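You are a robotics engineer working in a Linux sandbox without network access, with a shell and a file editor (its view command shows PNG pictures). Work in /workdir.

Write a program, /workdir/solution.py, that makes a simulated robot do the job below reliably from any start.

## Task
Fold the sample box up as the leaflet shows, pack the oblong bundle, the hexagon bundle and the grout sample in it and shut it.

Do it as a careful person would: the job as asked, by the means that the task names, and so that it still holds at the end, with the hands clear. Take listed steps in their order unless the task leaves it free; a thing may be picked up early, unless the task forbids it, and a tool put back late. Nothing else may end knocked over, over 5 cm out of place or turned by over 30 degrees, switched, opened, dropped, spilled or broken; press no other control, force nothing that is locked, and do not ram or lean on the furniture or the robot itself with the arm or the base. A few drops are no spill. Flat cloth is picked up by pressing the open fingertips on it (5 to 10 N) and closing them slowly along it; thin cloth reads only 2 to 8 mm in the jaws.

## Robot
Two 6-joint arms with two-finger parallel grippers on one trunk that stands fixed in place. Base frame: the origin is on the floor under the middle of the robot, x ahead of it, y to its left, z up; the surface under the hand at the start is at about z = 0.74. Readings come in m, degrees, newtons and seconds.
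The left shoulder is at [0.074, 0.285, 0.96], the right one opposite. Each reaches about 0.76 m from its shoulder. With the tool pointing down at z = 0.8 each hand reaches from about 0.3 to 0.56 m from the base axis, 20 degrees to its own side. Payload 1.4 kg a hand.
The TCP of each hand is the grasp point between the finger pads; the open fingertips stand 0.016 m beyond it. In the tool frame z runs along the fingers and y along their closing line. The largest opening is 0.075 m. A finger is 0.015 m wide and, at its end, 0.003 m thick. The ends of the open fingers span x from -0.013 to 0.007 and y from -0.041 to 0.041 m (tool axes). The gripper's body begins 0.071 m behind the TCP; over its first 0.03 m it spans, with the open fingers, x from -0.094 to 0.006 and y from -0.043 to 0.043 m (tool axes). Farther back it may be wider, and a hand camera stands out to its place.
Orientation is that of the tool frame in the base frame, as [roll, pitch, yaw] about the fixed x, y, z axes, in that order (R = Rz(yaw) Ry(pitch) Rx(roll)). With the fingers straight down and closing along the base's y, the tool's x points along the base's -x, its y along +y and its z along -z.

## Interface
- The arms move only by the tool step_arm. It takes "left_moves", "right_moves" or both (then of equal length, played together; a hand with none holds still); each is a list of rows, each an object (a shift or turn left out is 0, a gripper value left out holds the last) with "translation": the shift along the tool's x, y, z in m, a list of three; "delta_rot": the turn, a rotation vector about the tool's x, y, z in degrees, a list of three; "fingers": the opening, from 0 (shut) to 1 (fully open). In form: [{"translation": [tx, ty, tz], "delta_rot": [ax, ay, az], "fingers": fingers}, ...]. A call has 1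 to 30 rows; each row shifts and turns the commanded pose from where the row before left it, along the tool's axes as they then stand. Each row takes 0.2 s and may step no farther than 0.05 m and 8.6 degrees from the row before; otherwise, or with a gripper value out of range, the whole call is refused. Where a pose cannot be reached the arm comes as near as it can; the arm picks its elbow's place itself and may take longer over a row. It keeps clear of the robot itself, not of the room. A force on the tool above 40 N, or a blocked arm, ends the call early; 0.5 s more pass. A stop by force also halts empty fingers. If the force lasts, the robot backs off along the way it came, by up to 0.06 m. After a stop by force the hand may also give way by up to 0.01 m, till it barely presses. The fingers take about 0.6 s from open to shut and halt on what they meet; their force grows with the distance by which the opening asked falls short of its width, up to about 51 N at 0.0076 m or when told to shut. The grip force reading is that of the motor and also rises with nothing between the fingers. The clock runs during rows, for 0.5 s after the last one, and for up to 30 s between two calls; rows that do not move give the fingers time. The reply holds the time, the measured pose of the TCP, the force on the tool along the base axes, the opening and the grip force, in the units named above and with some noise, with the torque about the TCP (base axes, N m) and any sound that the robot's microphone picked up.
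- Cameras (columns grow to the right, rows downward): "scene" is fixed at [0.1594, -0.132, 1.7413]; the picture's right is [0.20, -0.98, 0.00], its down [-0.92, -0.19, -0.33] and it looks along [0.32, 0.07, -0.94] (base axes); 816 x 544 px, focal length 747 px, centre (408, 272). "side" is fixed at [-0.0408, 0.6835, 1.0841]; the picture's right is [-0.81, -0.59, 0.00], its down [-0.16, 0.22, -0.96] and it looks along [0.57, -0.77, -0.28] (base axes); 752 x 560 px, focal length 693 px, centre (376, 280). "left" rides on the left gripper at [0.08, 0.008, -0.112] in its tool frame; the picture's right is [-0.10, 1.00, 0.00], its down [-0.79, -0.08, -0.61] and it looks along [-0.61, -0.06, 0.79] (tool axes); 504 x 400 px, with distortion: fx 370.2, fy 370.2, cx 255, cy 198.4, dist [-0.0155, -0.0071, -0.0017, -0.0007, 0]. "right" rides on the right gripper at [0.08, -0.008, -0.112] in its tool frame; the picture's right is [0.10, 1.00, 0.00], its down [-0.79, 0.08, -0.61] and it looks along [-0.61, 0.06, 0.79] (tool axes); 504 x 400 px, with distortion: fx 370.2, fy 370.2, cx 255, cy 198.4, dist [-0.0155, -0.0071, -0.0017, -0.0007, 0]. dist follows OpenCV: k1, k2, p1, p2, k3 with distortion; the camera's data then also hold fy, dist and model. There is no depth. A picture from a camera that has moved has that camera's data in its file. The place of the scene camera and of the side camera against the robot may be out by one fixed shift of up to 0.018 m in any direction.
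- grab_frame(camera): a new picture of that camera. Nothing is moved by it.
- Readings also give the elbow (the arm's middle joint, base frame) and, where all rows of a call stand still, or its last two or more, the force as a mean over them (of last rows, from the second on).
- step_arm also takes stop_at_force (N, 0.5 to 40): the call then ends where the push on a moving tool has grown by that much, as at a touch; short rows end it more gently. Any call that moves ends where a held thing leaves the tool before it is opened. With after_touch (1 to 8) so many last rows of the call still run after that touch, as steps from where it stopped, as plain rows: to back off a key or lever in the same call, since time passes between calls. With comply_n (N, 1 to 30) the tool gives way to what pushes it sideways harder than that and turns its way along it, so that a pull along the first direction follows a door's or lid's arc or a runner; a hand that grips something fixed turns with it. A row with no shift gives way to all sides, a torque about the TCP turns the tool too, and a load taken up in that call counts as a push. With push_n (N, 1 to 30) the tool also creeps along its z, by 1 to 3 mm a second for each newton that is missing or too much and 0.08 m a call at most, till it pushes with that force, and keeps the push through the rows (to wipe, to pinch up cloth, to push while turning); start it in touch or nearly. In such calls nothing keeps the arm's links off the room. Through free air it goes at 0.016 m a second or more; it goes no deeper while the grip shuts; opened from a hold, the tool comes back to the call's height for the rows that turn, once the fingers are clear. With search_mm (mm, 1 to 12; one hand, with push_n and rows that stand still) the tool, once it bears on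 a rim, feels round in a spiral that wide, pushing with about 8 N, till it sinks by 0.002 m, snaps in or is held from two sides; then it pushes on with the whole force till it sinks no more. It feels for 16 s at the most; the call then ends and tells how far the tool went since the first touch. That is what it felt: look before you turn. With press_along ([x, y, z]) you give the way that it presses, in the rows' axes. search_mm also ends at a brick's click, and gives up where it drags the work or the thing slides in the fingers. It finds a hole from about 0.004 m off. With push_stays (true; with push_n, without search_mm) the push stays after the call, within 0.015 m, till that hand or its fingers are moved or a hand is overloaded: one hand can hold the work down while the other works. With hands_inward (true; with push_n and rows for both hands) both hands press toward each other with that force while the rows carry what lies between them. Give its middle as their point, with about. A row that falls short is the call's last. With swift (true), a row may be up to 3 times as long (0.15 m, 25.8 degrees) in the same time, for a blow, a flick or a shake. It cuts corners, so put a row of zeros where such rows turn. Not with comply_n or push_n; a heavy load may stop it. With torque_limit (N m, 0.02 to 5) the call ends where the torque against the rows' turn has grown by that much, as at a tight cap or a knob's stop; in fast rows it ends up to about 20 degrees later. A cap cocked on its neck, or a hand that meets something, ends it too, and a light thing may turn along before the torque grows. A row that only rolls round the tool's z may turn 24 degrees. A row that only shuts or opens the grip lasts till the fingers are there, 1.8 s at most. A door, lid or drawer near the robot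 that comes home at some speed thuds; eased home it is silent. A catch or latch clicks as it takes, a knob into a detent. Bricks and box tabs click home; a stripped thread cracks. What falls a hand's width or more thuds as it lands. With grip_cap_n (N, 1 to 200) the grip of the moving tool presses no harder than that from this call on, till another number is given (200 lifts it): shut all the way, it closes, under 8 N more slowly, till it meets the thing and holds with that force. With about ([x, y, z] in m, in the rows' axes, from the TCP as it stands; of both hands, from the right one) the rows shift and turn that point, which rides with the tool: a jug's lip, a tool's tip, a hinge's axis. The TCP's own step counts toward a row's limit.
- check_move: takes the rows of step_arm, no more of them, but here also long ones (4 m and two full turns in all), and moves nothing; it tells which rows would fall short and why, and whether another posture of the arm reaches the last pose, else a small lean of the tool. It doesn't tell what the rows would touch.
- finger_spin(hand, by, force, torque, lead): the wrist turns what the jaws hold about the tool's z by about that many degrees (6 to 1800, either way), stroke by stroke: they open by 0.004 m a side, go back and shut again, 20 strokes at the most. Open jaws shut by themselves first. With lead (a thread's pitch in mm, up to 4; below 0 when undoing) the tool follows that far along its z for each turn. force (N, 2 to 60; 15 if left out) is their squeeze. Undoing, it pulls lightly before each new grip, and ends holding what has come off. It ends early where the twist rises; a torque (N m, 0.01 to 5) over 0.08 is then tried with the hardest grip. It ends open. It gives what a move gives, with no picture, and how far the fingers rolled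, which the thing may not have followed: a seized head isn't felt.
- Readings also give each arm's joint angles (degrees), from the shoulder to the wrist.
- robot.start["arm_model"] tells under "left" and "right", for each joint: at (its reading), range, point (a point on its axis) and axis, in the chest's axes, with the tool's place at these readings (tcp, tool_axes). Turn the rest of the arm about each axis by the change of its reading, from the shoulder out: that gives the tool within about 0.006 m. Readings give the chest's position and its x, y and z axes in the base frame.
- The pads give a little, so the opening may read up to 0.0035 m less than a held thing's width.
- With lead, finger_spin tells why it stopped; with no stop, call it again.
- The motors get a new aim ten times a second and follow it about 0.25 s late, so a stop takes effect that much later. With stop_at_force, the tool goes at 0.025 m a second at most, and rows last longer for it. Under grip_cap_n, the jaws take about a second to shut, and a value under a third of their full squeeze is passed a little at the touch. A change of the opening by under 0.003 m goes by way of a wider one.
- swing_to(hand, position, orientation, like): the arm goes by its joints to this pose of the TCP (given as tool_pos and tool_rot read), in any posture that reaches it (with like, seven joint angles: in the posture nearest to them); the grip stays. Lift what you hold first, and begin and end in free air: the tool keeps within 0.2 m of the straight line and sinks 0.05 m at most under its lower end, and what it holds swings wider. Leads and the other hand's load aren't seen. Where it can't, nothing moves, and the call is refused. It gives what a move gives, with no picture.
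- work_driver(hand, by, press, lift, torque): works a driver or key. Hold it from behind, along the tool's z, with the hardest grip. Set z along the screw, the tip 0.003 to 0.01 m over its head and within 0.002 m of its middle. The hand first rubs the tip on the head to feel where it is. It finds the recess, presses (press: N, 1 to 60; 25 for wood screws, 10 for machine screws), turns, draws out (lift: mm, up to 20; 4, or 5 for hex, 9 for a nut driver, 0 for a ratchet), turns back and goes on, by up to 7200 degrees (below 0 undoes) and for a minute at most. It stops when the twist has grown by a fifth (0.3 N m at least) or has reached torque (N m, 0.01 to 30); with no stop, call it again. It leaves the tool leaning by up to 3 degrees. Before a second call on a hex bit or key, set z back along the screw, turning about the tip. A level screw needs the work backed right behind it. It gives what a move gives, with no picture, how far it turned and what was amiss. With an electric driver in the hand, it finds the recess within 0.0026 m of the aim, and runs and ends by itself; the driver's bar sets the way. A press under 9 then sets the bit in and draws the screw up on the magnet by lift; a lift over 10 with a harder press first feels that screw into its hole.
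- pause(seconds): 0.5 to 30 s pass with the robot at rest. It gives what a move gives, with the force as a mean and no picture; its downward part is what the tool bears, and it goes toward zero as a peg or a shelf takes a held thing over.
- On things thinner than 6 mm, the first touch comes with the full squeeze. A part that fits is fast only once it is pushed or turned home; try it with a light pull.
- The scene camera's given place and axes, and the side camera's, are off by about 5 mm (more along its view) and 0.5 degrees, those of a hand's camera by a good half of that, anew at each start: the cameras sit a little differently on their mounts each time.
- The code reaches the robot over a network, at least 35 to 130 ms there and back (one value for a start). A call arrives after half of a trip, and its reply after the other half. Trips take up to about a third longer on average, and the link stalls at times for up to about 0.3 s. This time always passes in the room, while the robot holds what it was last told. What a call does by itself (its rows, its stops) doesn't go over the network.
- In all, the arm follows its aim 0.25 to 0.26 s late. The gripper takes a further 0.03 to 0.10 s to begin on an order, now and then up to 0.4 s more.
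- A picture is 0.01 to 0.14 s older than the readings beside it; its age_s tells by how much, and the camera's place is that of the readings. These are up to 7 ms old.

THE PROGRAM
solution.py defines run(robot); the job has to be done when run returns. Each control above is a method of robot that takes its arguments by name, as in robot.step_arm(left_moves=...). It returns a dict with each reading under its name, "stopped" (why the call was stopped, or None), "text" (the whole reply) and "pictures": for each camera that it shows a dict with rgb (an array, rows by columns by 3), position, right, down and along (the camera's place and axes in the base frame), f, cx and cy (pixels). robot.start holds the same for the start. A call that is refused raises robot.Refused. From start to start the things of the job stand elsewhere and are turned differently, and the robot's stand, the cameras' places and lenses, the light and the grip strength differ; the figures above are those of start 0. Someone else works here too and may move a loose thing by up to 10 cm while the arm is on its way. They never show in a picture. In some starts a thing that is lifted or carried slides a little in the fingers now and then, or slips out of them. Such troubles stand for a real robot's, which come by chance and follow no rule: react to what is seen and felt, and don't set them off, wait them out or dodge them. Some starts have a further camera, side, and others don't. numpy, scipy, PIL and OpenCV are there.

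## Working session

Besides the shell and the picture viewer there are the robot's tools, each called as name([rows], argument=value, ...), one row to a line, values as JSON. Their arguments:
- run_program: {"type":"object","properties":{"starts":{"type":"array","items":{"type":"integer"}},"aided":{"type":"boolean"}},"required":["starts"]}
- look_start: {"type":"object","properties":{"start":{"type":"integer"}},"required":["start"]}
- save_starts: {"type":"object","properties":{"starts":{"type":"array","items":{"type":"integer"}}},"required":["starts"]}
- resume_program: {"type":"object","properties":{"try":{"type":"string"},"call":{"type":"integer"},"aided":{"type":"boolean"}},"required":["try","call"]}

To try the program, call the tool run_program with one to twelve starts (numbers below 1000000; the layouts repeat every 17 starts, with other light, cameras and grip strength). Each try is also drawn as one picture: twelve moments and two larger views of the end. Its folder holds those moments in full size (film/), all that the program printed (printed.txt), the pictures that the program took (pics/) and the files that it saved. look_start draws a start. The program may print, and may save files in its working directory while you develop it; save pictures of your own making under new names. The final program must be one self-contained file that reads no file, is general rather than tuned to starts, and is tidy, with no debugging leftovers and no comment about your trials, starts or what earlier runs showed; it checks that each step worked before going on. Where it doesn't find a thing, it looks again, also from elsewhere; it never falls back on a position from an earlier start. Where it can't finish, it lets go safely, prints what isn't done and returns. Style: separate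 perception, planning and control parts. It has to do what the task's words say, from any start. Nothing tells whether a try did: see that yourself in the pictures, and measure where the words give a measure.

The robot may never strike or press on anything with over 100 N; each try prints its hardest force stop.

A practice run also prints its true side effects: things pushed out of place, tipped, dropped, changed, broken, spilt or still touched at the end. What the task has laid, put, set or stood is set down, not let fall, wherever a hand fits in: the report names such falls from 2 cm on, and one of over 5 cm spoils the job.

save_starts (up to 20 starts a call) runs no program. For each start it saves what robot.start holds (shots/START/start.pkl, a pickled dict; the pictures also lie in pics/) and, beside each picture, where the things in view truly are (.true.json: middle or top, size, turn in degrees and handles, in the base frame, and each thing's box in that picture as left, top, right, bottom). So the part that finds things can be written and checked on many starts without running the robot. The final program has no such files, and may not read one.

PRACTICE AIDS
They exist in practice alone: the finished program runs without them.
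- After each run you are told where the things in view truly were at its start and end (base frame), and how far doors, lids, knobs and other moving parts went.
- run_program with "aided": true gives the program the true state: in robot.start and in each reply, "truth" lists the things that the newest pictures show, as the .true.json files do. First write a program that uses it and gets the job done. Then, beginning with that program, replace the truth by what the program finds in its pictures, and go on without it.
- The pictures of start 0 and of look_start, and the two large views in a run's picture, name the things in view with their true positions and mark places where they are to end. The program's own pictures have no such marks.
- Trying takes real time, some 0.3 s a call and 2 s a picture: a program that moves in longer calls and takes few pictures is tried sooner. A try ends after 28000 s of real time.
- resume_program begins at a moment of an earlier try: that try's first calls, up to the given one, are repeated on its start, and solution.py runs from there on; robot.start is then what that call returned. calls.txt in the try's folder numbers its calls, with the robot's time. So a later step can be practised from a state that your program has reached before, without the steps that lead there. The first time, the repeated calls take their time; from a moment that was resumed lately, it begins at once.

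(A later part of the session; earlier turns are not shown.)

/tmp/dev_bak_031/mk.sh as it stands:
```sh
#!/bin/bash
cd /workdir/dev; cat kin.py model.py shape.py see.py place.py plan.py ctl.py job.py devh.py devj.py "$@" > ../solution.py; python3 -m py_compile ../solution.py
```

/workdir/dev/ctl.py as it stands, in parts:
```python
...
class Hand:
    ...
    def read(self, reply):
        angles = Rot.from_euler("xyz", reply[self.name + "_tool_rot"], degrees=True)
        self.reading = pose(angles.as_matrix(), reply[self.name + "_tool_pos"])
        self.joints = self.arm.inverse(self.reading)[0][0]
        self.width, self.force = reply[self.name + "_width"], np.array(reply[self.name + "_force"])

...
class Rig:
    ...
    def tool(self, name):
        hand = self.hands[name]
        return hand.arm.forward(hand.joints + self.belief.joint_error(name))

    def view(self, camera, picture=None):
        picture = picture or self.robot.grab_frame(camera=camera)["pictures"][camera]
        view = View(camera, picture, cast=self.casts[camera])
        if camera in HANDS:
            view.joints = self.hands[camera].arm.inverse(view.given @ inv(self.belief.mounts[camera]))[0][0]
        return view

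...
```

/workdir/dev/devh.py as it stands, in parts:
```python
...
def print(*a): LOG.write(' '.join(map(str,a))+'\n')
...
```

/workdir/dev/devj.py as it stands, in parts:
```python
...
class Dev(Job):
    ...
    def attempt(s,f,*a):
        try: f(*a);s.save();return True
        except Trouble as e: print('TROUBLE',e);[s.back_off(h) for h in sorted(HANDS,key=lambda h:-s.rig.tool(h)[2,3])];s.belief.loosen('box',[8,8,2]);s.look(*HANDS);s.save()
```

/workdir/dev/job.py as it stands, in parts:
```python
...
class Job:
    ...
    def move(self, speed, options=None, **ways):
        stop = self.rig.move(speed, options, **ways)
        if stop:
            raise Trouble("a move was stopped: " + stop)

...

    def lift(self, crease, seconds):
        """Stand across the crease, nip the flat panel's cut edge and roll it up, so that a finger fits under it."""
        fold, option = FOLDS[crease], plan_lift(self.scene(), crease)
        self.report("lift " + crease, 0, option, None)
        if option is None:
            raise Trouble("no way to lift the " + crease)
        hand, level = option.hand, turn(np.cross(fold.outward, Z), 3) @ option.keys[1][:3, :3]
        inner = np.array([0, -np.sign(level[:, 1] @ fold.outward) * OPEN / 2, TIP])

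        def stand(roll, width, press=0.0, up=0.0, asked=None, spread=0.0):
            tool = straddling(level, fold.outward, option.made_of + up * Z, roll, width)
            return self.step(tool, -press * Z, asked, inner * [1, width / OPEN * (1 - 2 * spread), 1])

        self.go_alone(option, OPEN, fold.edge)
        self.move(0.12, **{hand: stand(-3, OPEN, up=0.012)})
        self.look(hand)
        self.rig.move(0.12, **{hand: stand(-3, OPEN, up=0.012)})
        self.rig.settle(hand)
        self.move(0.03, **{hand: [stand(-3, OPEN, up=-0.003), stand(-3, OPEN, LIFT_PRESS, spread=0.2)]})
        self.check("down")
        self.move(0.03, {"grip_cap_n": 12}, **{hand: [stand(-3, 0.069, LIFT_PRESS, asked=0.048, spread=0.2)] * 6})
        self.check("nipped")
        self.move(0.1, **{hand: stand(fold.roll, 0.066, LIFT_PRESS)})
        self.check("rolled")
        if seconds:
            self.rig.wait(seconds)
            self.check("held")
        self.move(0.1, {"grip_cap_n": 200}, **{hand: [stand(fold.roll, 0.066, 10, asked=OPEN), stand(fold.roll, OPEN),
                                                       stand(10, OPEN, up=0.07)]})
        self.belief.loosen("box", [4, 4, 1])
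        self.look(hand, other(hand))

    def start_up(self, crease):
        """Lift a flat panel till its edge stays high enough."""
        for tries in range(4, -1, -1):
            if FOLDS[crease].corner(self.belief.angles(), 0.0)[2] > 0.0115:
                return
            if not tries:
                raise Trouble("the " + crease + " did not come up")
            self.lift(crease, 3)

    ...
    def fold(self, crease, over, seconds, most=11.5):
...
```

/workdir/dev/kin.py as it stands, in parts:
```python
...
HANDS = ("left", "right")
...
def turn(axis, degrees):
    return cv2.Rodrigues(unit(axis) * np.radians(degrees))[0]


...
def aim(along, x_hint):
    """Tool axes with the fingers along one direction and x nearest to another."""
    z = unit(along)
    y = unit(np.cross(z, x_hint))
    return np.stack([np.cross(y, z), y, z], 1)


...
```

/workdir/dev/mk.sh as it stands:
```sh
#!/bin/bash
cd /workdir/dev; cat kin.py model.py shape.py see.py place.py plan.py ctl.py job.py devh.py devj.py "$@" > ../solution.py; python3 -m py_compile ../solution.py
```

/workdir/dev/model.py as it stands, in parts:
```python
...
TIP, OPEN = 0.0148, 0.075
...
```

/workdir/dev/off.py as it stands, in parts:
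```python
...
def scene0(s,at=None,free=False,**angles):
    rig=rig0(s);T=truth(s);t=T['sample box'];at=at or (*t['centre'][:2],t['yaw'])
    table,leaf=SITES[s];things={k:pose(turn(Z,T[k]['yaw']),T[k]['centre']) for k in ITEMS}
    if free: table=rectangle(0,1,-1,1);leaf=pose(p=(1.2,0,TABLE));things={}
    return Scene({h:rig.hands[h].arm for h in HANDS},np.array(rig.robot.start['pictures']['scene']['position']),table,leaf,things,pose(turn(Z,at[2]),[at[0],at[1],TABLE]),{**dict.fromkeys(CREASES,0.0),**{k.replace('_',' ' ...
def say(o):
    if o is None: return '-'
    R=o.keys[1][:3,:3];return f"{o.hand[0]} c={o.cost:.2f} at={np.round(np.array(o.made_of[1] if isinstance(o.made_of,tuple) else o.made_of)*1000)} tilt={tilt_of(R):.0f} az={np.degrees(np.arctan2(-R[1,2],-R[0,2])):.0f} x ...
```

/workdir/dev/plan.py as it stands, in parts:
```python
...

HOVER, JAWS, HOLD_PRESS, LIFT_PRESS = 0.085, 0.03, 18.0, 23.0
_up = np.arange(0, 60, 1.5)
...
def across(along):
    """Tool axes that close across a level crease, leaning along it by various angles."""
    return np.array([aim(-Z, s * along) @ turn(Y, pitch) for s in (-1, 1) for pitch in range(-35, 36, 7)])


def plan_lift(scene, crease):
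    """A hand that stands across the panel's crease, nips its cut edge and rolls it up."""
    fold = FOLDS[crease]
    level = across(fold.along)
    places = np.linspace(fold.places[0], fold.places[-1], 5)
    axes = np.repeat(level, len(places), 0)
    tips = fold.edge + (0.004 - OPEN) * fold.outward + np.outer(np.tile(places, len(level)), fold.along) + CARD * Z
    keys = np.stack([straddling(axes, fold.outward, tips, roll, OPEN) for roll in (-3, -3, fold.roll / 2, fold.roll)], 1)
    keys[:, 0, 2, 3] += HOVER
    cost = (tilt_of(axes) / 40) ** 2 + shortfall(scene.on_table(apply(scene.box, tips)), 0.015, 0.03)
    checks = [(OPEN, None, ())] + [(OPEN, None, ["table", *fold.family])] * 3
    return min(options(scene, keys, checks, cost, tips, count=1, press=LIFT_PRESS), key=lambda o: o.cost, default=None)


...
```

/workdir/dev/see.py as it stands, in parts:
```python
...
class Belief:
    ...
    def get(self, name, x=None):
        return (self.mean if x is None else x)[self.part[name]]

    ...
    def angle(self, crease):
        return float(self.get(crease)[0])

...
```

```bash
cd /workdir/dev; python3 - <<'E'
def sub(f,a,b,n=1):
    s=open(f).read();assert a in s,(f,a);open(f,'w').write(s.replace(a,b,n))
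sub('plan.py','''    level = across(fold.along)
    places = np''','''    level = np.array([aim(-Z, s * fold.along - np.tan(np.radians(NIP["yaw"])) * fold.outward) @ turn(Y, -lean) for s in (-1, 1) for lean in NIP["leans"]])
    places = np''')
sub('plan.py','(0.004 - OPEN)','(0.005 - OPEN)')
sub('plan.py','def plan_lift(','NIP = dict(yaw=8, leans=(7, 14, 21, 28), cap=12, press=23, speed=0.1)\n\n\ndef plan_lift(')
s=open('job.py').read();a=s.index('    def lift(');b=s.index('    def start_up')
s=s[:a]+s[a:b].replace('LIFT_PRESS','NIP["press"]').replace('"grip_cap_n": 12','"grip_cap_n": NIP["cap"]').replace('self.move(0.1, **{hand: stand(fold.roll','self.move(NIP["speed"], **{hand: stand(fold.roll')+s[b:];open('job.py','w').write(s)
E
cat > e19.py <<'E'
V=[dict(yaw=0,leans=(7,)),dict(yaw=8,leans=(7,)),dict(yaw=8,leans=(15,)),dict(yaw=0,leans=(15,)),dict(yaw=8,leans=(7,),cap=17,press=29),dict(yaw=-8,leans=(7,))]
def run(robot):
    j=Dev(robot);k=int(os.getcwd().split('start')[-1])//17;base=dict(NIP);seen=[]
    def check(tag):
        if tag in('nipped','rolled','held'):
            h=min(HANDS,key=lambda h:j.rig.tool(h)[2,3]);j.rig.view(h);seen.append(f"{tag[0]}:w{1000*j.rig.hands[h].width:.0f} A{j.spy.fresh.get(c,{}).get('now',np.nan):.0f}")
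    j.check=check
    for i,c in enumerate(('far wing','near wing','flap','far','near','front')):
        NIP.update(base);NIP.update(V[(i+k)%6]);seen.clear();j.attempt(j.lift,c,2)
        print('TRIAL',(i+k)%6,c,*seen,'rest %.0f'%j.belief.angle(c))
E
./mk.sh e19.py; cat > t8.py <<'E'
exec(open('/workdir/dev/off.py').read())
for s in (8,10):
  for lean in (7,15):
    NIP['leans']=(lean,);sc=scene0(s);print(s,lean,[say(plan_lift(sc,c))[:9] for c in ('far wing','near wing','flap','far','near','front')])
for s in (0,3,12,15):
    NIP['leans']=(7,);sc=scene0(s);print(s,[say(plan_lift(sc,c))[:9] for c in ('far wing','near wing','flap','far','near','front')])
E
python3 t8.py
```

```text
8 7 ['-', '-', '-', 'l c=0.17 ', 'l c=0.03 ', '-']
8 15 ['-', '-', '-', 'l c=0.70 ', 'l c=0.14 ', 'r c=0.65 ']
10 7 ['-', '-', 'l c=0.05 ', '-', '-', 'l c=0.29 ']
10 15 ['-', '-', 'l c=0.40 ', '-', '-', 'l c=0.89 ']
0 ['l c=0.27 ', '-', 'l c=0.03 ', 'l c=0.78 ', 'l c=0.03 ', 'r c=0.07 ']
3 ['-', '-', 'l c=0.03 ', '-', 'l c=0.03 ', '-']
12 ['-', 'l c=0.38 ', 'l c=0.03 ', '-', 'l c=0.03 ', '-']
15 ['l c=0.82 ', '-', 'l c=0.03 ', 'l c=0.59 ', 'l c=0.10 ', 'r c=0.03 ']
```

run_program(starts=[0,17,34,51,68,85], aided=true)

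```text
start 0: the program ran to its end; ended at 114 s after 81 calls; force stops 0; side effects: none; picture: runs/035_start0/film.png
truly, at the start (base frame, m): sample box middle [0.415, -0.011, 0.741], turned 27.0 degrees; oblong bundle middle [0.444, -0.365, 0.75], turned -12.0 degrees; sample box inside top [0.415, -0.009, 0.743], turned 27.0 degrees; hexagon bundle middle [0.358, -0.232, 0.75], turned 76.0 degrees; grout sample middle [0.57, -0.247, 0.755], turned -47.0 degrees; sample box left back ear middle [0.263, 0.033, 0.741], turned to 0.0 degrees (shut 90.0, open 0.0); sample box back wall middle [0.368, 0.085, 0.741], turned to -0.0 degrees (shut 90.0, open 0.0); sample box left lid wing middle [0.225, 0.132, 0.741], turned to 0.0 degrees (shut 90.0, open 0.0); sample box left side middle [0.311, -0.063, 0.741], turned to 0.0 degrees (shut 90.0, open 0.0); sample box lid middle [0.322, 0.177, 0.741], turned to -0.0 degrees (shut 90.0, open 0.0); sample box left front ear middle [0.359, -0.159, 0.741], turned to -0.0 degrees (shut 90.0, open 0.0); sample box right back ear middle [0.472, 0.137, 0.741], turned to 0.0 degrees (shut 90.0, open 0.0); sample box lid flap middle [0.278, 0.264, 0.741], turned to 0.0 degrees (shut 90.0, open 0.0); sample box right lid wing middle [0.416, 0.227, 0.741], turned to 0.0 degrees (shut 90.0, open 0.0); sample box front wall middle [0.463, -0.107, 0.741], turned to -0.0 degrees (shut 90.0, open 0.0); sample box right side middle [0.52, 0.042, 0.741], turned to 0.0 degrees (shut 90.0, open 0.0)
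truly, at the end (base frame, m): sample box middle [0.427, -0.011, 0.742], turned 27.0 degrees; oblong bundle middle [0.444, -0.365, 0.75], turned -12.0 degrees; sample box inside top [0.426, -0.009, 0.743], turned 27.0 degrees; hexagon bundle middle [0.358, -0.232, 0.75], turned 76.0 degrees; grout sample middle [0.57, -0.247, 0.755], turned -47.0 degrees; sample box wall top middle [0.489, -0.132, 0.742], turned to 0.8 degrees (shut 90.0, open 0.0); sample box inner wall middle [0.502, -0.157, 0.742], turned to -0.1 degrees (shut 90.0, open 0.0); sample box front wall middle [0.476, -0.106, 0.742], turned to -0.0 degrees (shut 90.0, open 0.0); sample box left front ear middle [0.372, -0.16, 0.744], turned to 0.1 degrees (shut 90.0, open 0.0); sample box right front ear middle [0.58, -0.053, 0.742], turned to 0.0 degrees (shut 90.0, open 0.0); sample box left side middle [0.323, -0.064, 0.744], turned to 5.5 degrees (shut 90.0, open 0.0); sample box right side middle [0.531, 0.043, 0.742], turned to 0.0 degrees (shut 90.0, open 0.0); sample box back wall middle [0.377, 0.085, 0.742], turned to 0.0 degrees (shut 90.0, open 0.0); sample box left back ear middle [0.274, 0.031, 0.744], turned to 0.2 degrees (shut 90.0, open 0.0); sample box right back ear middle [0.482, 0.138, 0.742], turned to 0.1 degrees (shut 90.0, open 0.0); sample box lid middle [0.331, 0.175, 0.741], turned to 0.0 degrees (shut 90.0, open 0.0)
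truly, parts that move: sample box left back ear turns from 90 (shut) to 0 (open) degrees: 0 at the start, 0 to 0.2 on the way, 0.2 at the end; sample box back wall turns from 90 (shut) to 0 (open) degrees: -0 at the start, -0.1 to 0.2 on the way, 0 at the end; sample box left lid wing turns from 90 (shut) to 0 (open) degrees: 0 at the start, 0 to 0 on the way, 0 at the end; sample box left side turns from 90 (shut) to 0 (open) degrees: 0 at the start, 0 to 5.5 on the way, 5.5 at the end; sample box lid turns from 90 (shut) to 0 (open) degrees: -0 at the start, -0.2 to 0.1 on the way, 0 at the end; sample box left front ear turns from 90 (shut) to 0 (open) degrees: -0 at the start, -0 to 0.2 on the way, 0.1 at the end; sample box right back ear turns from 90 (shut) to 0 (open) degrees: 0 at the start, 0 to 0.1 on the way, 0.1 at the end; sample box lid flap turns from 90 (shut) to 0 (open) degrees: 0 at the start, 0 to 0.1 on the way, 0.1 at the end

start 17: the program ran to its end; ended at 132 s after 91 calls; force stops 0; side effects: none; picture: runs/035_start17/film.png
truly, at the start (base frame, m): sample box middle [0.415, -0.011, 0.741], turned 27.0 degrees; oblong bundle middle [0.444, -0.365, 0.75], turned -12.0 degrees; sample box inside top [0.415, -0.009, 0.743], turned 27.0 degrees; hexagon bundle middle [0.358, -0.232, 0.75], turned 76.0 degrees; grout sample middle [0.57, -0.247, 0.755], turned -47.0 degrees; sample box left back ear middle [0.263, 0.033, 0.741], turned to 0.0 degrees (shut 90.0, open 0.0); sample box left front ear middle [0.359, -0.159, 0.741], turned to -0.0 degrees (shut 90.0, open 0.0); sample box left lid wing middle [0.225, 0.132, 0.741], turned to 0.0 degrees (shut 90.0, open 0.0); sample box back wall middle [0.368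, 0.085, 0.741], turned to -0.0 degrees (shut 90.0, open 0.0); sample box left side middle [0.311, -0.063, 0.741], turned to 0.0 degrees (shut 90.0, open 0.0); sample box lid middle [0.322, 0.177, 0.741], turned to -0.0 degrees (shut 90.0, open 0.0); sample box inner wall middle [0.489, -0.158, 0.741], turned to -0.0 degrees (shut 90.0, open 0.0); sample box lid flap middle [0.278, 0.264, 0.741], turned to 0.0 degrees (shut 90.0, open 0.0); sample box wall top middle [0.476, -0.132, 0.741], turned to -0.0 degrees (shut 90.0, open 0.0); sample box right back ear middle [0.472, 0.137, 0.741], turned to 0.0 degrees (shut 90.0, open 0.0); sample box right lid wing middle [0.416, 0.227, 0.741], turned to 0.0 degrees (shut 90.0, open 0.0)
truly, at the end (base frame, m): sample box middle [0.418, -0.004, 0.742], turned 25.0 degrees; oblong bundle middle [0.444, -0.365, 0.75], turned -12.0 degrees; sample box inside top [0.418, -0.003, 0.743], turned 25.0 degrees; hexagon bundle middle [0.358, -0.232, 0.75], turned 76.0 degrees; grout sample middle [0.57, -0.247, 0.755], turned -47.0 degrees; sample box inner wall middle [0.488, -0.152, 0.748], turned to 8.3 degrees (shut 90.0, open 0.0); sample box wall top middle [0.477, -0.127, 0.742], turned to 5.5 degrees (shut 90.0, open 0.0); sample box front wall middle [0.464, -0.101, 0.742], turned to -0.2 degrees (shut 90.0, open 0.0); sample box left front ear middle [0.359, -0.151, 0.742], turned to 0.0 degrees (shut 90.0, open 0.0); sample box right front ear middle [0.57, -0.051, 0.742], turned to 0.1 degrees (shut 90.0, open 0.0); sample box left side middle [0.312, -0.054, 0.742], turned to 0.2 degrees (shut 90.0, open 0.0); sample box right side middle [0.524, 0.046, 0.742], turned to 0.0 degrees (shut 90.0, open 0.0); sample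 box back wall middle [0.373, 0.093, 0.742], turned to 0.0 degrees (shut 90.0, open 0.0); sample box left back ear middle [0.267, 0.042, 0.742], turned to 0.2 degrees (shut 90.0, open 0.0); sample box right back ear middle [0.479, 0.142, 0.742], turned to 0.1 degrees (shut 90.0, open 0.0); sample box lid middle [0.329, 0.185, 0.742], turned to -0.0 degrees (shut 90.0, open 0.0)
truly, parts that move: sample box left back ear turns from 90 (shut) to 0 (open) degrees: 0 at the start, 0 to 0.2 on the way, 0.2 at the end; sample box left front ear turns from 90 (shut) to 0 (open) degrees: -0 at the start, -0 to -0 on the way, 0 at the end; sample box left lid wing turns from 90 (shut) to 0 (open) degrees: 0 at the start, 0 to 0 on the way, 0 at the end; sample box back wall turns from 90 (shut) to 0 (open) degrees: -0 at the start, -0.1 to 0.2 on the way, 0 at the end; sample box left side turns from 90 (shut) to 0 (open) degrees: 0 at the start, 0 to 0.2 on the way, 0.2 at the end; sample box lid turns from 90 (shut) to 0 (open) degrees: -0 at the start, -0.1 to 0.1 on the way, -0 at the end; sample box inner wall turns from 90 (shut) to 0 (open) degrees: -0 at the start, -0 to 25.5 on the way, 8.3 at the end; sample box lid flap turns from 90 (shut) to 0 (open) degrees: 0 at the start, 0 to 0.1 on the way, 0.1 at the end

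start 34: the program ran to its end; ended at 144 s after 98 calls; force stops 0; side effects: none; picture: runs/035_start34/film.png
truly, at the start (base frame, m): sample box middle [0.415, -0.011, 0.741], turned 27.0 degrees; oblong bundle middle [0.444, -0.365, 0.75], turned -12.0 degrees; sample box inside top [0.415, -0.009, 0.743], turned 27.0 degrees; hexagon bundle middle [0.358, -0.232, 0.75], turned 76.0 degrees; grout sample middle [0.57, -0.247, 0.755], turned -47.0 degrees; sample box left back ear middle [0.263, 0.033, 0.741], turned to 0.0 degrees (shut 90.0, open 0.0); sample box left side middle [0.311, -0.063, 0.741], turned to 0.0 degrees (shut 90.0, open 0.0); sample box back wall middle [0.368, 0.085, 0.741], turned to -0.0 degrees (shut 90.0, open 0.0); sample box left lid wing middle [0.225, 0.132, 0.741], turned to 0.0 degrees (shut 90.0, open 0.0); sample box lid middle [0.322, 0.177, 0.741], turned to -0.0 degrees (shut 90.0, open 0.0); sample box left front ear middle [0.359, -0.159, 0.741], turned to -0.0 degrees (shut 90.0, open 0.0); sample box front wall middle [0.463, -0.107, 0.741], turned to -0.0 degrees (shut 90.0, open 0.0); sample box right back ear middle [0.472, 0.137, 0.741], turned to 0.0 degrees (shut 90.0, open 0.0); sample box right side middle [0.52, 0.042, 0.741], turned to 0.0 degrees (shut 90.0, open 0.0); sample box wall top middle [0.476, -0.132, 0.741], turned to -0.0 degrees (shut 90.0, open 0.0); sample box lid flap middle [0.278, 0.264, 0.741], turned to 0.0 degrees (shut 90.0, open 0.0)
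truly, at the end (base frame, m): sample box middle [0.417, -0.012, 0.742], turned 26.0 degrees; oblong bundle middle [0.444, -0.365, 0.75], turned -12.0 degrees; sample box inside top [0.416, -0.011, 0.743], turned 26.0 degrees; hexagon bundle middle [0.358, -0.232, 0.75], turned 76.0 degrees; grout sample middle [0.57, -0.247, 0.755], turned -47.0 degrees; sample box inner wall middle [0.489, -0.159, 0.749], turned to 8.9 degrees (shut 90.0, open 0.0); sample box wall top middle [0.477, -0.135, 0.742], turned to 6.5 degrees (shut 90.0, open 0.0); sample box front wall middle [0.464, -0.109, 0.742], turned to -0.0 degrees (shut 90.0, open 0.0); sample box left front ear middle [0.359, -0.16, 0.743], turned to 0.1 degrees (shut 90.0, open 0.0); sample box right front ear middle [0.569, -0.058, 0.742], turned to 0.0 degrees (shut 90.0, open 0.0); sample box left side middle [0.312, -0.063, 0.743], turned to 4.0 degrees (shut 90.0, open 0.0); sample box right side middle [0.523, 0.039, 0.742], turned to 0.9 degrees (shut 90.0, open 0.0); sample box back wall middle [0.37, 0.084, 0.741], turned to 0.0 degrees (shut 90.0, open 0.0); sample box left back ear middle [0.265, 0.033, 0.743], turned to 0.1 degrees (shut 90.0, open 0.0); sample box right back ear middle [0.476, 0.135, 0.742], turned to 0.1 degrees (shut 90.0, open 0.0); sample box lid middle [0.326, 0.176, 0.741], turned to 0.0 degrees (shut 90.0, open 0.0)
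truly, parts that move: sample box left back ear turns from 90 (shut) to 0 (open) degrees: 0 at the start, 0 to 0.1 on the way, 0.1 at the end; sample box left side turns from 90 (shut) to 0 (open) degrees: 0 at the start, 0 to 4 on the way, 4 at the end; sample box back wall turns from 90 (shut) to 0 (open) degrees: -0 at the start, -0.1 to 0.2 on the way, 0 at the end; sample box left lid wing turns from 90 (shut) to 0 (open) degrees: 0 at the start, 0 to 0.1 on the way, 0.1 at the end; sample box lid turns from 90 (shut) to 0 (open) degrees: -0 at the start, -0.1 to 0.1 on the way, 0 at the end; sample box left front ear turns from 90 (shut) to 0 (open) degrees: -0 at the start, -0 to 0.1 on the way, 0.1 at the end; sample box front wall turns from 90 (shut) to 0 (open) degrees: -0 at the start, -0.2 to 0.1 on the way, -0 at the end; sample box right back ear turns from 90 (shut) to 0 (open) degrees: 0 at the start, 0 to 0.1 on the way, 0.1 at the end

start 51: the program ran to its end; ended at 136 s after 99 calls; force stops 0; side effects: none; picture: runs/035_start51/film.png
truly, at the start (base frame, m): sample box middle [0.415, -0.011, 0.741], turned 27.0 degrees; oblong bundle middle [0.444, -0.365, 0.75], turned -12.0 degrees; sample box inside top [0.415, -0.009, 0.743], turned 27.0 degrees; hexagon bundle middle [0.358, -0.232, 0.75], turned 76.0 degrees; grout sample middle [0.57, -0.247, 0.755], turned -47.0 degrees; sample box left back ear middle [0.263, 0.033, 0.741], turned to 0.0 degrees (shut 90.0, open 0.0); sample box back wall middle [0.368, 0.085, 0.741], turned to -0.0 degrees (shut 90.0, open 0.0); sample box left lid wing middle [0.225, 0.132, 0.741], turned to 0.0 degrees (shut 90.0, open 0.0); sample box left side middle [0.311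, -0.063, 0.741], turned to 0.0 degrees (shut 90.0, open 0.0); sample box lid middle [0.322, 0.177, 0.741], turned to -0.0 degrees (shut 90.0, open 0.0); sample box left front ear middle [0.359, -0.159, 0.741], turned to -0.0 degrees (shut 90.0, open 0.0); sample box inner wall middle [0.489, -0.158, 0.741], turned to -0.0 degrees (shut 90.0, open 0.0); sample box right back ear middle [0.472, 0.137, 0.741], turned to 0.0 degrees (shut 90.0, open 0.0); sample box wall top middle [0.476, -0.132, 0.741], turned to -0.0 degrees (shut 90.0, open 0.0); sample box lid flap middle [0.278, 0.264, 0.741], turned to 0.0 degrees (shut 90.0, open 0.0); sample box front wall middle [0.463, -0.107, 0.741], turned to -0.0 degrees (shut 90.0, open 0.0)
truly, at the end (base frame, m): sample box middle [0.416, -0.008, 0.741], turned 26.0 degrees; oblong bundle middle [0.444, -0.365, 0.75], turned -12.0 degrees; sample box inside top [0.416, -0.006, 0.743], turned 26.0 degrees; hexagon bundle middle [0.358, -0.232, 0.75], turned 76.0 degrees; grout sample middle [0.57, -0.247, 0.755], turned -47.0 degrees; sample box inner wall middle [0.488, -0.155, 0.749], turned to 9.1 degrees (shut 90.0, open 0.0); sample box wall top middle [0.476, -0.13, 0.742], turned to 6.3 degrees (shut 90.0, open 0.0); sample box front wall middle [0.464, -0.104, 0.741], turned to -0.0 degrees (shut 90.0, open 0.0); sample box left front ear middle [0.36, -0.155, 0.75], turned to 0.1 degrees (shut 90.0, open 0.0); sample box right front ear middle [0.568, -0.054, 0.75], turned to 0.1 degrees (shut 90.0, open 0.0); sample box left side middle [0.312, -0.059, 0.75], turned to 19.7 degrees (shut 90.0, open 0.0); sample box right side middle [0.52, 0.043, 0.75], turned to 18.3 degrees (shut 90.0, open 0.0); sample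 box back wall middle [0.369, 0.088, 0.741], turned to -0.0 degrees (shut 90.0, open 0.0); sample box left back ear middle [0.266, 0.037, 0.75], turned to 0.2 degrees (shut 90.0, open 0.0); sample box right back ear middle [0.473, 0.139, 0.75], turned to 0.1 degrees (shut 90.0, open 0.0); sample box lid middle [0.324, 0.18, 0.741], turned to 0.0 degrees (shut 90.0, open 0.0)
truly, parts that move: sample box left back ear turns from 90 (shut) to 0 (open) degrees: 0 at the start, 0 to 0.2 on the way, 0.2 at the end; sample box back wall turns from 90 (shut) to 0 (open) degrees: -0 at the start, -0.1 to 0.2 on the way, -0 at the end; sample box left lid wing turns from 90 (shut) to 0 (open) degrees: 0 at the start, 0 to 0.1 on the way, 0.1 at the end; sample box left side turns from 90 (shut) to 0 (open) degrees: 0 at the start, 0 to 43.6 on the way, 19.7 at the end; sample box lid turns from 90 (shut) to 0 (open) degrees: -0 at the start, -0.1 to 0.1 on the way, 0 at the end; sample box left front ear turns from 90 (shut) to 0 (open) degrees: -0 at the start, -0 to 0.1 on the way, 0.1 at the end; sample box inner wall turns from 90 (shut) to 0 (open) degrees: -0 at the start, -0 to 26.6 on the way, 9.1 at the end; sample box right back ear turns from 90 (shut) to 0 (open) degrees: 0 at the start, 0 to 0.1 on the way, 0.1 at the end

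start 68: the program ran to its end; ended at 133 s after 98 calls; force stops 0; side effects: none; picture: runs/035_start68/film.png
truly, at the start (base frame, m): sample box middle [0.415, -0.011, 0.741], turned 27.0 degrees; oblong bundle middle [0.444, -0.365, 0.75], turned -12.0 degrees; sample box inside top [0.415, -0.009, 0.743], turned 27.0 degrees; hexagon bundle middle [0.358, -0.232, 0.75], turned 76.0 degrees; grout sample middle [0.57, -0.247, 0.755], turned -47.0 degrees; sample box left back ear middle [0.263, 0.033, 0.741], turned to 0.0 degrees (shut 90.0, open 0.0); sample box left side middle [0.311, -0.063, 0.741], turned to 0.0 degrees (shut 90.0, open 0.0); sample box back wall middle [0.368, 0.085, 0.741], turned to -0.0 degrees (shut 90.0, open 0.0); sample box left lid wing middle [0.225, 0.132, 0.741], turned to 0.0 degrees (shut 90.0, open 0.0); sample box lid middle [0.322, 0.177, 0.741], turned to -0.0 degrees (shut 90.0, open 0.0); sample box left front ear middle [0.359, -0.159, 0.741], turned to -0.0 degrees (shut 90.0, open 0.0); sample box front wall middle [0.463, -0.107, 0.741], turned to -0.0 degrees (shut 90.0, open 0.0); sample box right back ear middle [0.472, 0.137, 0.741], turned to 0.0 degrees (shut 90.0, open 0.0); sample box wall top middle [0.476, -0.132, 0.741], turned to -0.0 degrees (shut 90.0, open 0.0); sample box right side middle [0.52, 0.042, 0.741], turned to 0.0 degrees (shut 90.0, open 0.0); sample box lid flap middle [0.278, 0.264, 0.741], turned to 0.0 degrees (shut 90.0, open 0.0)
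truly, at the end (base frame, m): sample box middle [0.41, -0.006, 0.742], turned 27.0 degrees; oblong bundle middle [0.444, -0.365, 0.75], turned -12.0 degrees; sample box inside top [0.409, -0.004, 0.743], turned 27.0 degrees; hexagon bundle middle [0.358, -0.232, 0.75], turned 76.0 degrees; grout sample middle [0.57, -0.247, 0.755], turned -47.0 degrees; sample box inner wall middle [0.484, -0.152, 0.749], turned to 9.5 degrees (shut 90.0, open 0.0); sample box wall top middle [0.472, -0.127, 0.742], turned to 5.6 degrees (shut 90.0, open 0.0); sample box front wall middle [0.459, -0.101, 0.742], turned to -0.1 degrees (shut 90.0, open 0.0); sample box left front ear middle [0.356, -0.154, 0.75], turned to 0.1 degrees (shut 90.0, open 0.0); sample box right front ear middle [0.562, -0.049, 0.75], turned to 0.1 degrees (shut 90.0, open 0.0); sample box left side middle [0.307, -0.058, 0.75], turned to 18.7 degrees (shut 90.0, open 0.0); sample box right side middle [0.513, 0.047, 0.75], turned to 18.5 degrees (shut 90.0, open 0.0); sample box back wall middle [0.362, 0.09, 0.742], turned to 0.0 degrees (shut 90.0, open 0.0); sample box left back ear middle [0.259, 0.037, 0.75], turned to 0.1 degrees (shut 90.0, open 0.0); sample box right back ear middle [0.465, 0.142, 0.75], turned to 0.2 degrees (shut 90.0, open 0.0); sample box lid middle [0.315, 0.181, 0.742], turned to -0.0 degrees (shut 90.0, open 0.0)
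truly, parts that move: sample box left back ear turns from 90 (shut) to 0 (open) degrees: 0 at the start, 0 to 0.2 on the way, 0.1 at the end; sample box left side turns from 90 (shut) to 0 (open) degrees: 0 at the start, 0 to 42.1 on the way, 18.7 at the end; sample box back wall turns from 90 (shut) to 0 (open) degrees: -0 at the start, -0.2 to 0.2 on the way, 0 at the end; sample box left lid wing turns from 90 (shut) to 0 (open) degrees: 0 at the start, 0 to 0 on the way, 0 at the end; sample box lid turns from 90 (shut) to 0 (open) degrees: -0 at the start, -0.2 to 0.1 on the way, -0 at the end; sample box left front ear turns from 90 (shut) to 0 (open) degrees: -0 at the start, -0 to 0.1 on the way, 0.1 at the end; sample box front wall turns from 90 (shut) to 0 (open) degrees: -0 at the start, -0.2 to 0.2 on the way, -0.1 at the end; sample box right back ear turns from 90 (shut) to 0 (open) degrees: 0 at the start, 0 to 0.2 on the way, 0.2 at the end

start 85: the program ran to its end; ended at 122 s after 88 calls; force stops 0; side effects: none; picture: runs/035_start85/film.png
truly, at the start (base frame, m): sample box middle [0.415, -0.011, 0.741], turned 27.0 degrees; oblong bundle middle [0.444, -0.365, 0.75], turned -12.0 degrees; sample box inside top [0.415, -0.009, 0.743], turned 27.0 degrees; hexagon bundle middle [0.358, -0.232, 0.75], turned 76.0 degrees; grout sample middle [0.57, -0.247, 0.755], turned -47.0 degrees; sample box left back ear middle [0.263, 0.033, 0.741], turned to 0.0 degrees (shut 90.0, open 0.0); sample box back wall middle [0.368, 0.085, 0.741], turned to -0.0 degrees (shut 90.0, open 0.0); sample box left lid wing middle [0.225, 0.132, 0.741], turned to 0.0 degrees (shut 90.0, open 0.0); sample box left side middle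 [0.311, -0.063, 0.741], turned to 0.0 degrees (shut 90.0, open 0.0); sample box lid middle [0.322, 0.177, 0.741], turned to -0.0 degrees (shut 90.0, open 0.0); sample box left front ear middle [0.359, -0.159, 0.741], turned to -0.0 degrees (shut 90.0, open 0.0); sample box right back ear middle [0.472, 0.137, 0.741], turned to 0.0 degrees (shut 90.0, open 0.0); sample box lid flap middle [0.278, 0.264, 0.741], turned to 0.0 degrees (shut 90.0, open 0.0); sample box right lid wing middle [0.416, 0.227, 0.741], turned to 0.0 degrees (shut 90.0, open 0.0); sample box front wall middle [0.463, -0.107, 0.741], turned to -0.0 degrees (shut 90.0, open 0.0); sample box right side middle [0.52, 0.042, 0.741], turned to 0.0 degrees (shut 90.0, open 0.0)
truly, at the end (base frame, m): sample box middle [0.41, -0.004, 0.742], turned 26.0 degrees; oblong bundle middle [0.444, -0.365, 0.75], turned -12.0 degrees; sample box inside top [0.409, -0.002, 0.743], turned 26.0 degrees; hexagon bundle middle [0.358, -0.232, 0.75], turned 76.0 degrees; grout sample middle [0.57, -0.247, 0.755], turned -47.0 degrees; sample box inner wall middle [0.481, -0.151, 0.748], turned to 13.7 degrees (shut 90.0, open 0.0); sample box wall top middle [0.469, -0.127, 0.742], turned to 1.9 degrees (shut 90.0, open 0.0); sample box front wall middle [0.456, -0.101, 0.742], turned to -0.1 degrees (shut 90.0, open 0.0); sample box left front ear middle [0.351, -0.151, 0.743], turned to 0.1 degrees (shut 90.0, open 0.0); sample box right front ear middle [0.562, -0.05, 0.742], turned to 0.0 degrees (shut 90.0, open 0.0); sample box left side middle [0.304, -0.055, 0.743], turned to 3.8 degrees (shut 90.0, open 0.0); sample box right side middle [0.515, 0.047, 0.742], turned to 0.1 degrees (shut 90.0, open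 0.0); sample box back wall middle [0.363, 0.093, 0.741], turned to 0.0 degrees (shut 90.0, open 0.0); sample box left back ear middle [0.258, 0.042, 0.743], turned to 0.1 degrees (shut 90.0, open 0.0); sample box right back ear middle [0.469, 0.143, 0.742], turned to 0.1 degrees (shut 90.0, open 0.0); sample box lid middle [0.319, 0.185, 0.741], turned to -0.0 degrees (shut 90.0, open 0.0)
truly, parts that move: sample box left back ear turns from 90 (shut) to 0 (open) degrees: 0 at the start, 0 to 0.1 on the way, 0.1 at the end; sample box back wall turns from 90 (shut) to 0 (open) degrees: -0 at the start, -0.1 to 0.2 on the way, 0 at the end; sample box left lid wing turns from 90 (shut) to 0 (open) degrees: 0 at the start, 0 to 0 on the way, 0 at the end; sample box left side turns from 90 (shut) to 0 (open) degrees: 0 at the start, 0 to 3.8 on the way, 3.8 at the end; sample box lid turns from 90 (shut) to 0 (open) degrees: -0 at the start, -0.2 to 0.1 on the way, -0 at the end; sample box left front ear turns from 90 (shut) to 0 (open) degrees: -0 at the start, -0 to 0.1 on the way, 0.1 at the end; sample box right back ear turns from 90 (shut) to 0 (open) degrees: 0 at the start, 0 to 0.1 on the way, 0.1 at the end; sample box lid flap turns from 90 (shut) to 0 (open) degrees: 0 at the start, 0 to 0.3 on the way, 0.2 at the end
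```

```bash
cd /workdir/runs; grep -E "TRIAL" 035_start*/log.txt | sed 's/035_start//; s/\/log.txt:TRIAL//' | grep 'n:w' | sort -k2,2n -k3,4; grep -h -E ">>|TROUBLE" 035_start*/log.txt | cut -c1-120 | sort | uniq -c
```

```text
51 0 far n:w69 A0 r:w64 A41 h:w64 A41 rest 18
0 0 far wing n:w67 A0 r:w51 A13 h:w48 A13 rest 13
68 0 flap n:w69 A0 r:w61 A50 h:w47 A20 rest 20
17 0 front n:w67 A-0 r:w59 A0 h:w51 A-0 rest -0
34 0 near n:w69 A0 r:w47 A4 h:w47 A4 rest 4
68 1 far n:w72 A0 r:w66 A42 h:w66 A42 rest 19
17 1 far wing n:w69 A0 r:w51 A0 h:w47 A0 rest 0
85 1 flap n:w69 A0 r:w50 A0 h:w47 A0 rest 0
34 1 front n:w69 A-0 r:w62 A-0 h:w62 A-0 rest -0
51 1 near n:w72 A0 r:w66 A44 h:w66 A44 rest 20
34 2 far wing n:w70 A0 r:w49 A0 h:w47 A0 rest 0
51 2 front n:w68 A-0 r:w62 A-0 h:w62 A-0 rest -0
68 2 near n:w70 A0 r:w64 A42 h:w64 A42 rest 19
51 3 far wing n:w68 A0 r:w51 A8 h:w47 A8 rest 8
68 3 front n:w70 A-0 r:w63 A-0 h:w51 A-0 rest -0
85 3 near n:w69 A0 r:w53 A4 h:w47 A4 rest 4
68 4 far wing n:w69 A0 r:w62 A48 h:w47 A21 rest 21
34 4 flap n:w69 A0 r:w60 A50 h:w49 A43 rest 22
85 4 front n:w70 A-0 r:w62 A-0 h:w50 A-0 rest -0
0 4 near n:w53 A0 rest 6
34 5 far n:w71 A0 r:w49 A1 h:w47 A1 rest 1
85 5 far wing n:w66 A0 r:w49 A1 h:w47 A1 rest 1
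51 5 flap n:w69 A0 r:w47 A0 h:w47 A0 rest 0
0 5 front n:w71 A-0 r:w49 A-0 h:w47 A-0 rest -0
17 5 near n:w72 A0 r:w50 A0 h:w47 A0 rest 0
      1   >> 32 ["left hand out of reach, approached as far as the arm can: row 7 (row 7: the arm would meet the robot's body; s
      1   >> 35 ["left hand out of reach, approached as far as the arm can: row 7 (row 7: the arm would meet the robot's body; s
      1   >> 47 ['stopped in row 9 (left hand): the arm was blocked (hand on something outside); the commanded pose is now the m
      1   >> 57 ['stopped in row 5 (left hand): the arm was blocked (hand on something outside); the commanded pose is now the m
      2 TROUBLE a move was stopped: out of reach
      1 TROUBLE a move was stopped: stopped in row 5 (left hand): the arm was blocked (hand on something outside); the commanded
      1 TROUBLE a move was stopped: stopped in row 9 (left hand): the arm was blocked (hand on something outside); the commanded
      2 TROUBLE no way to lift the far
      6 TROUBLE no way to lift the near wing
```

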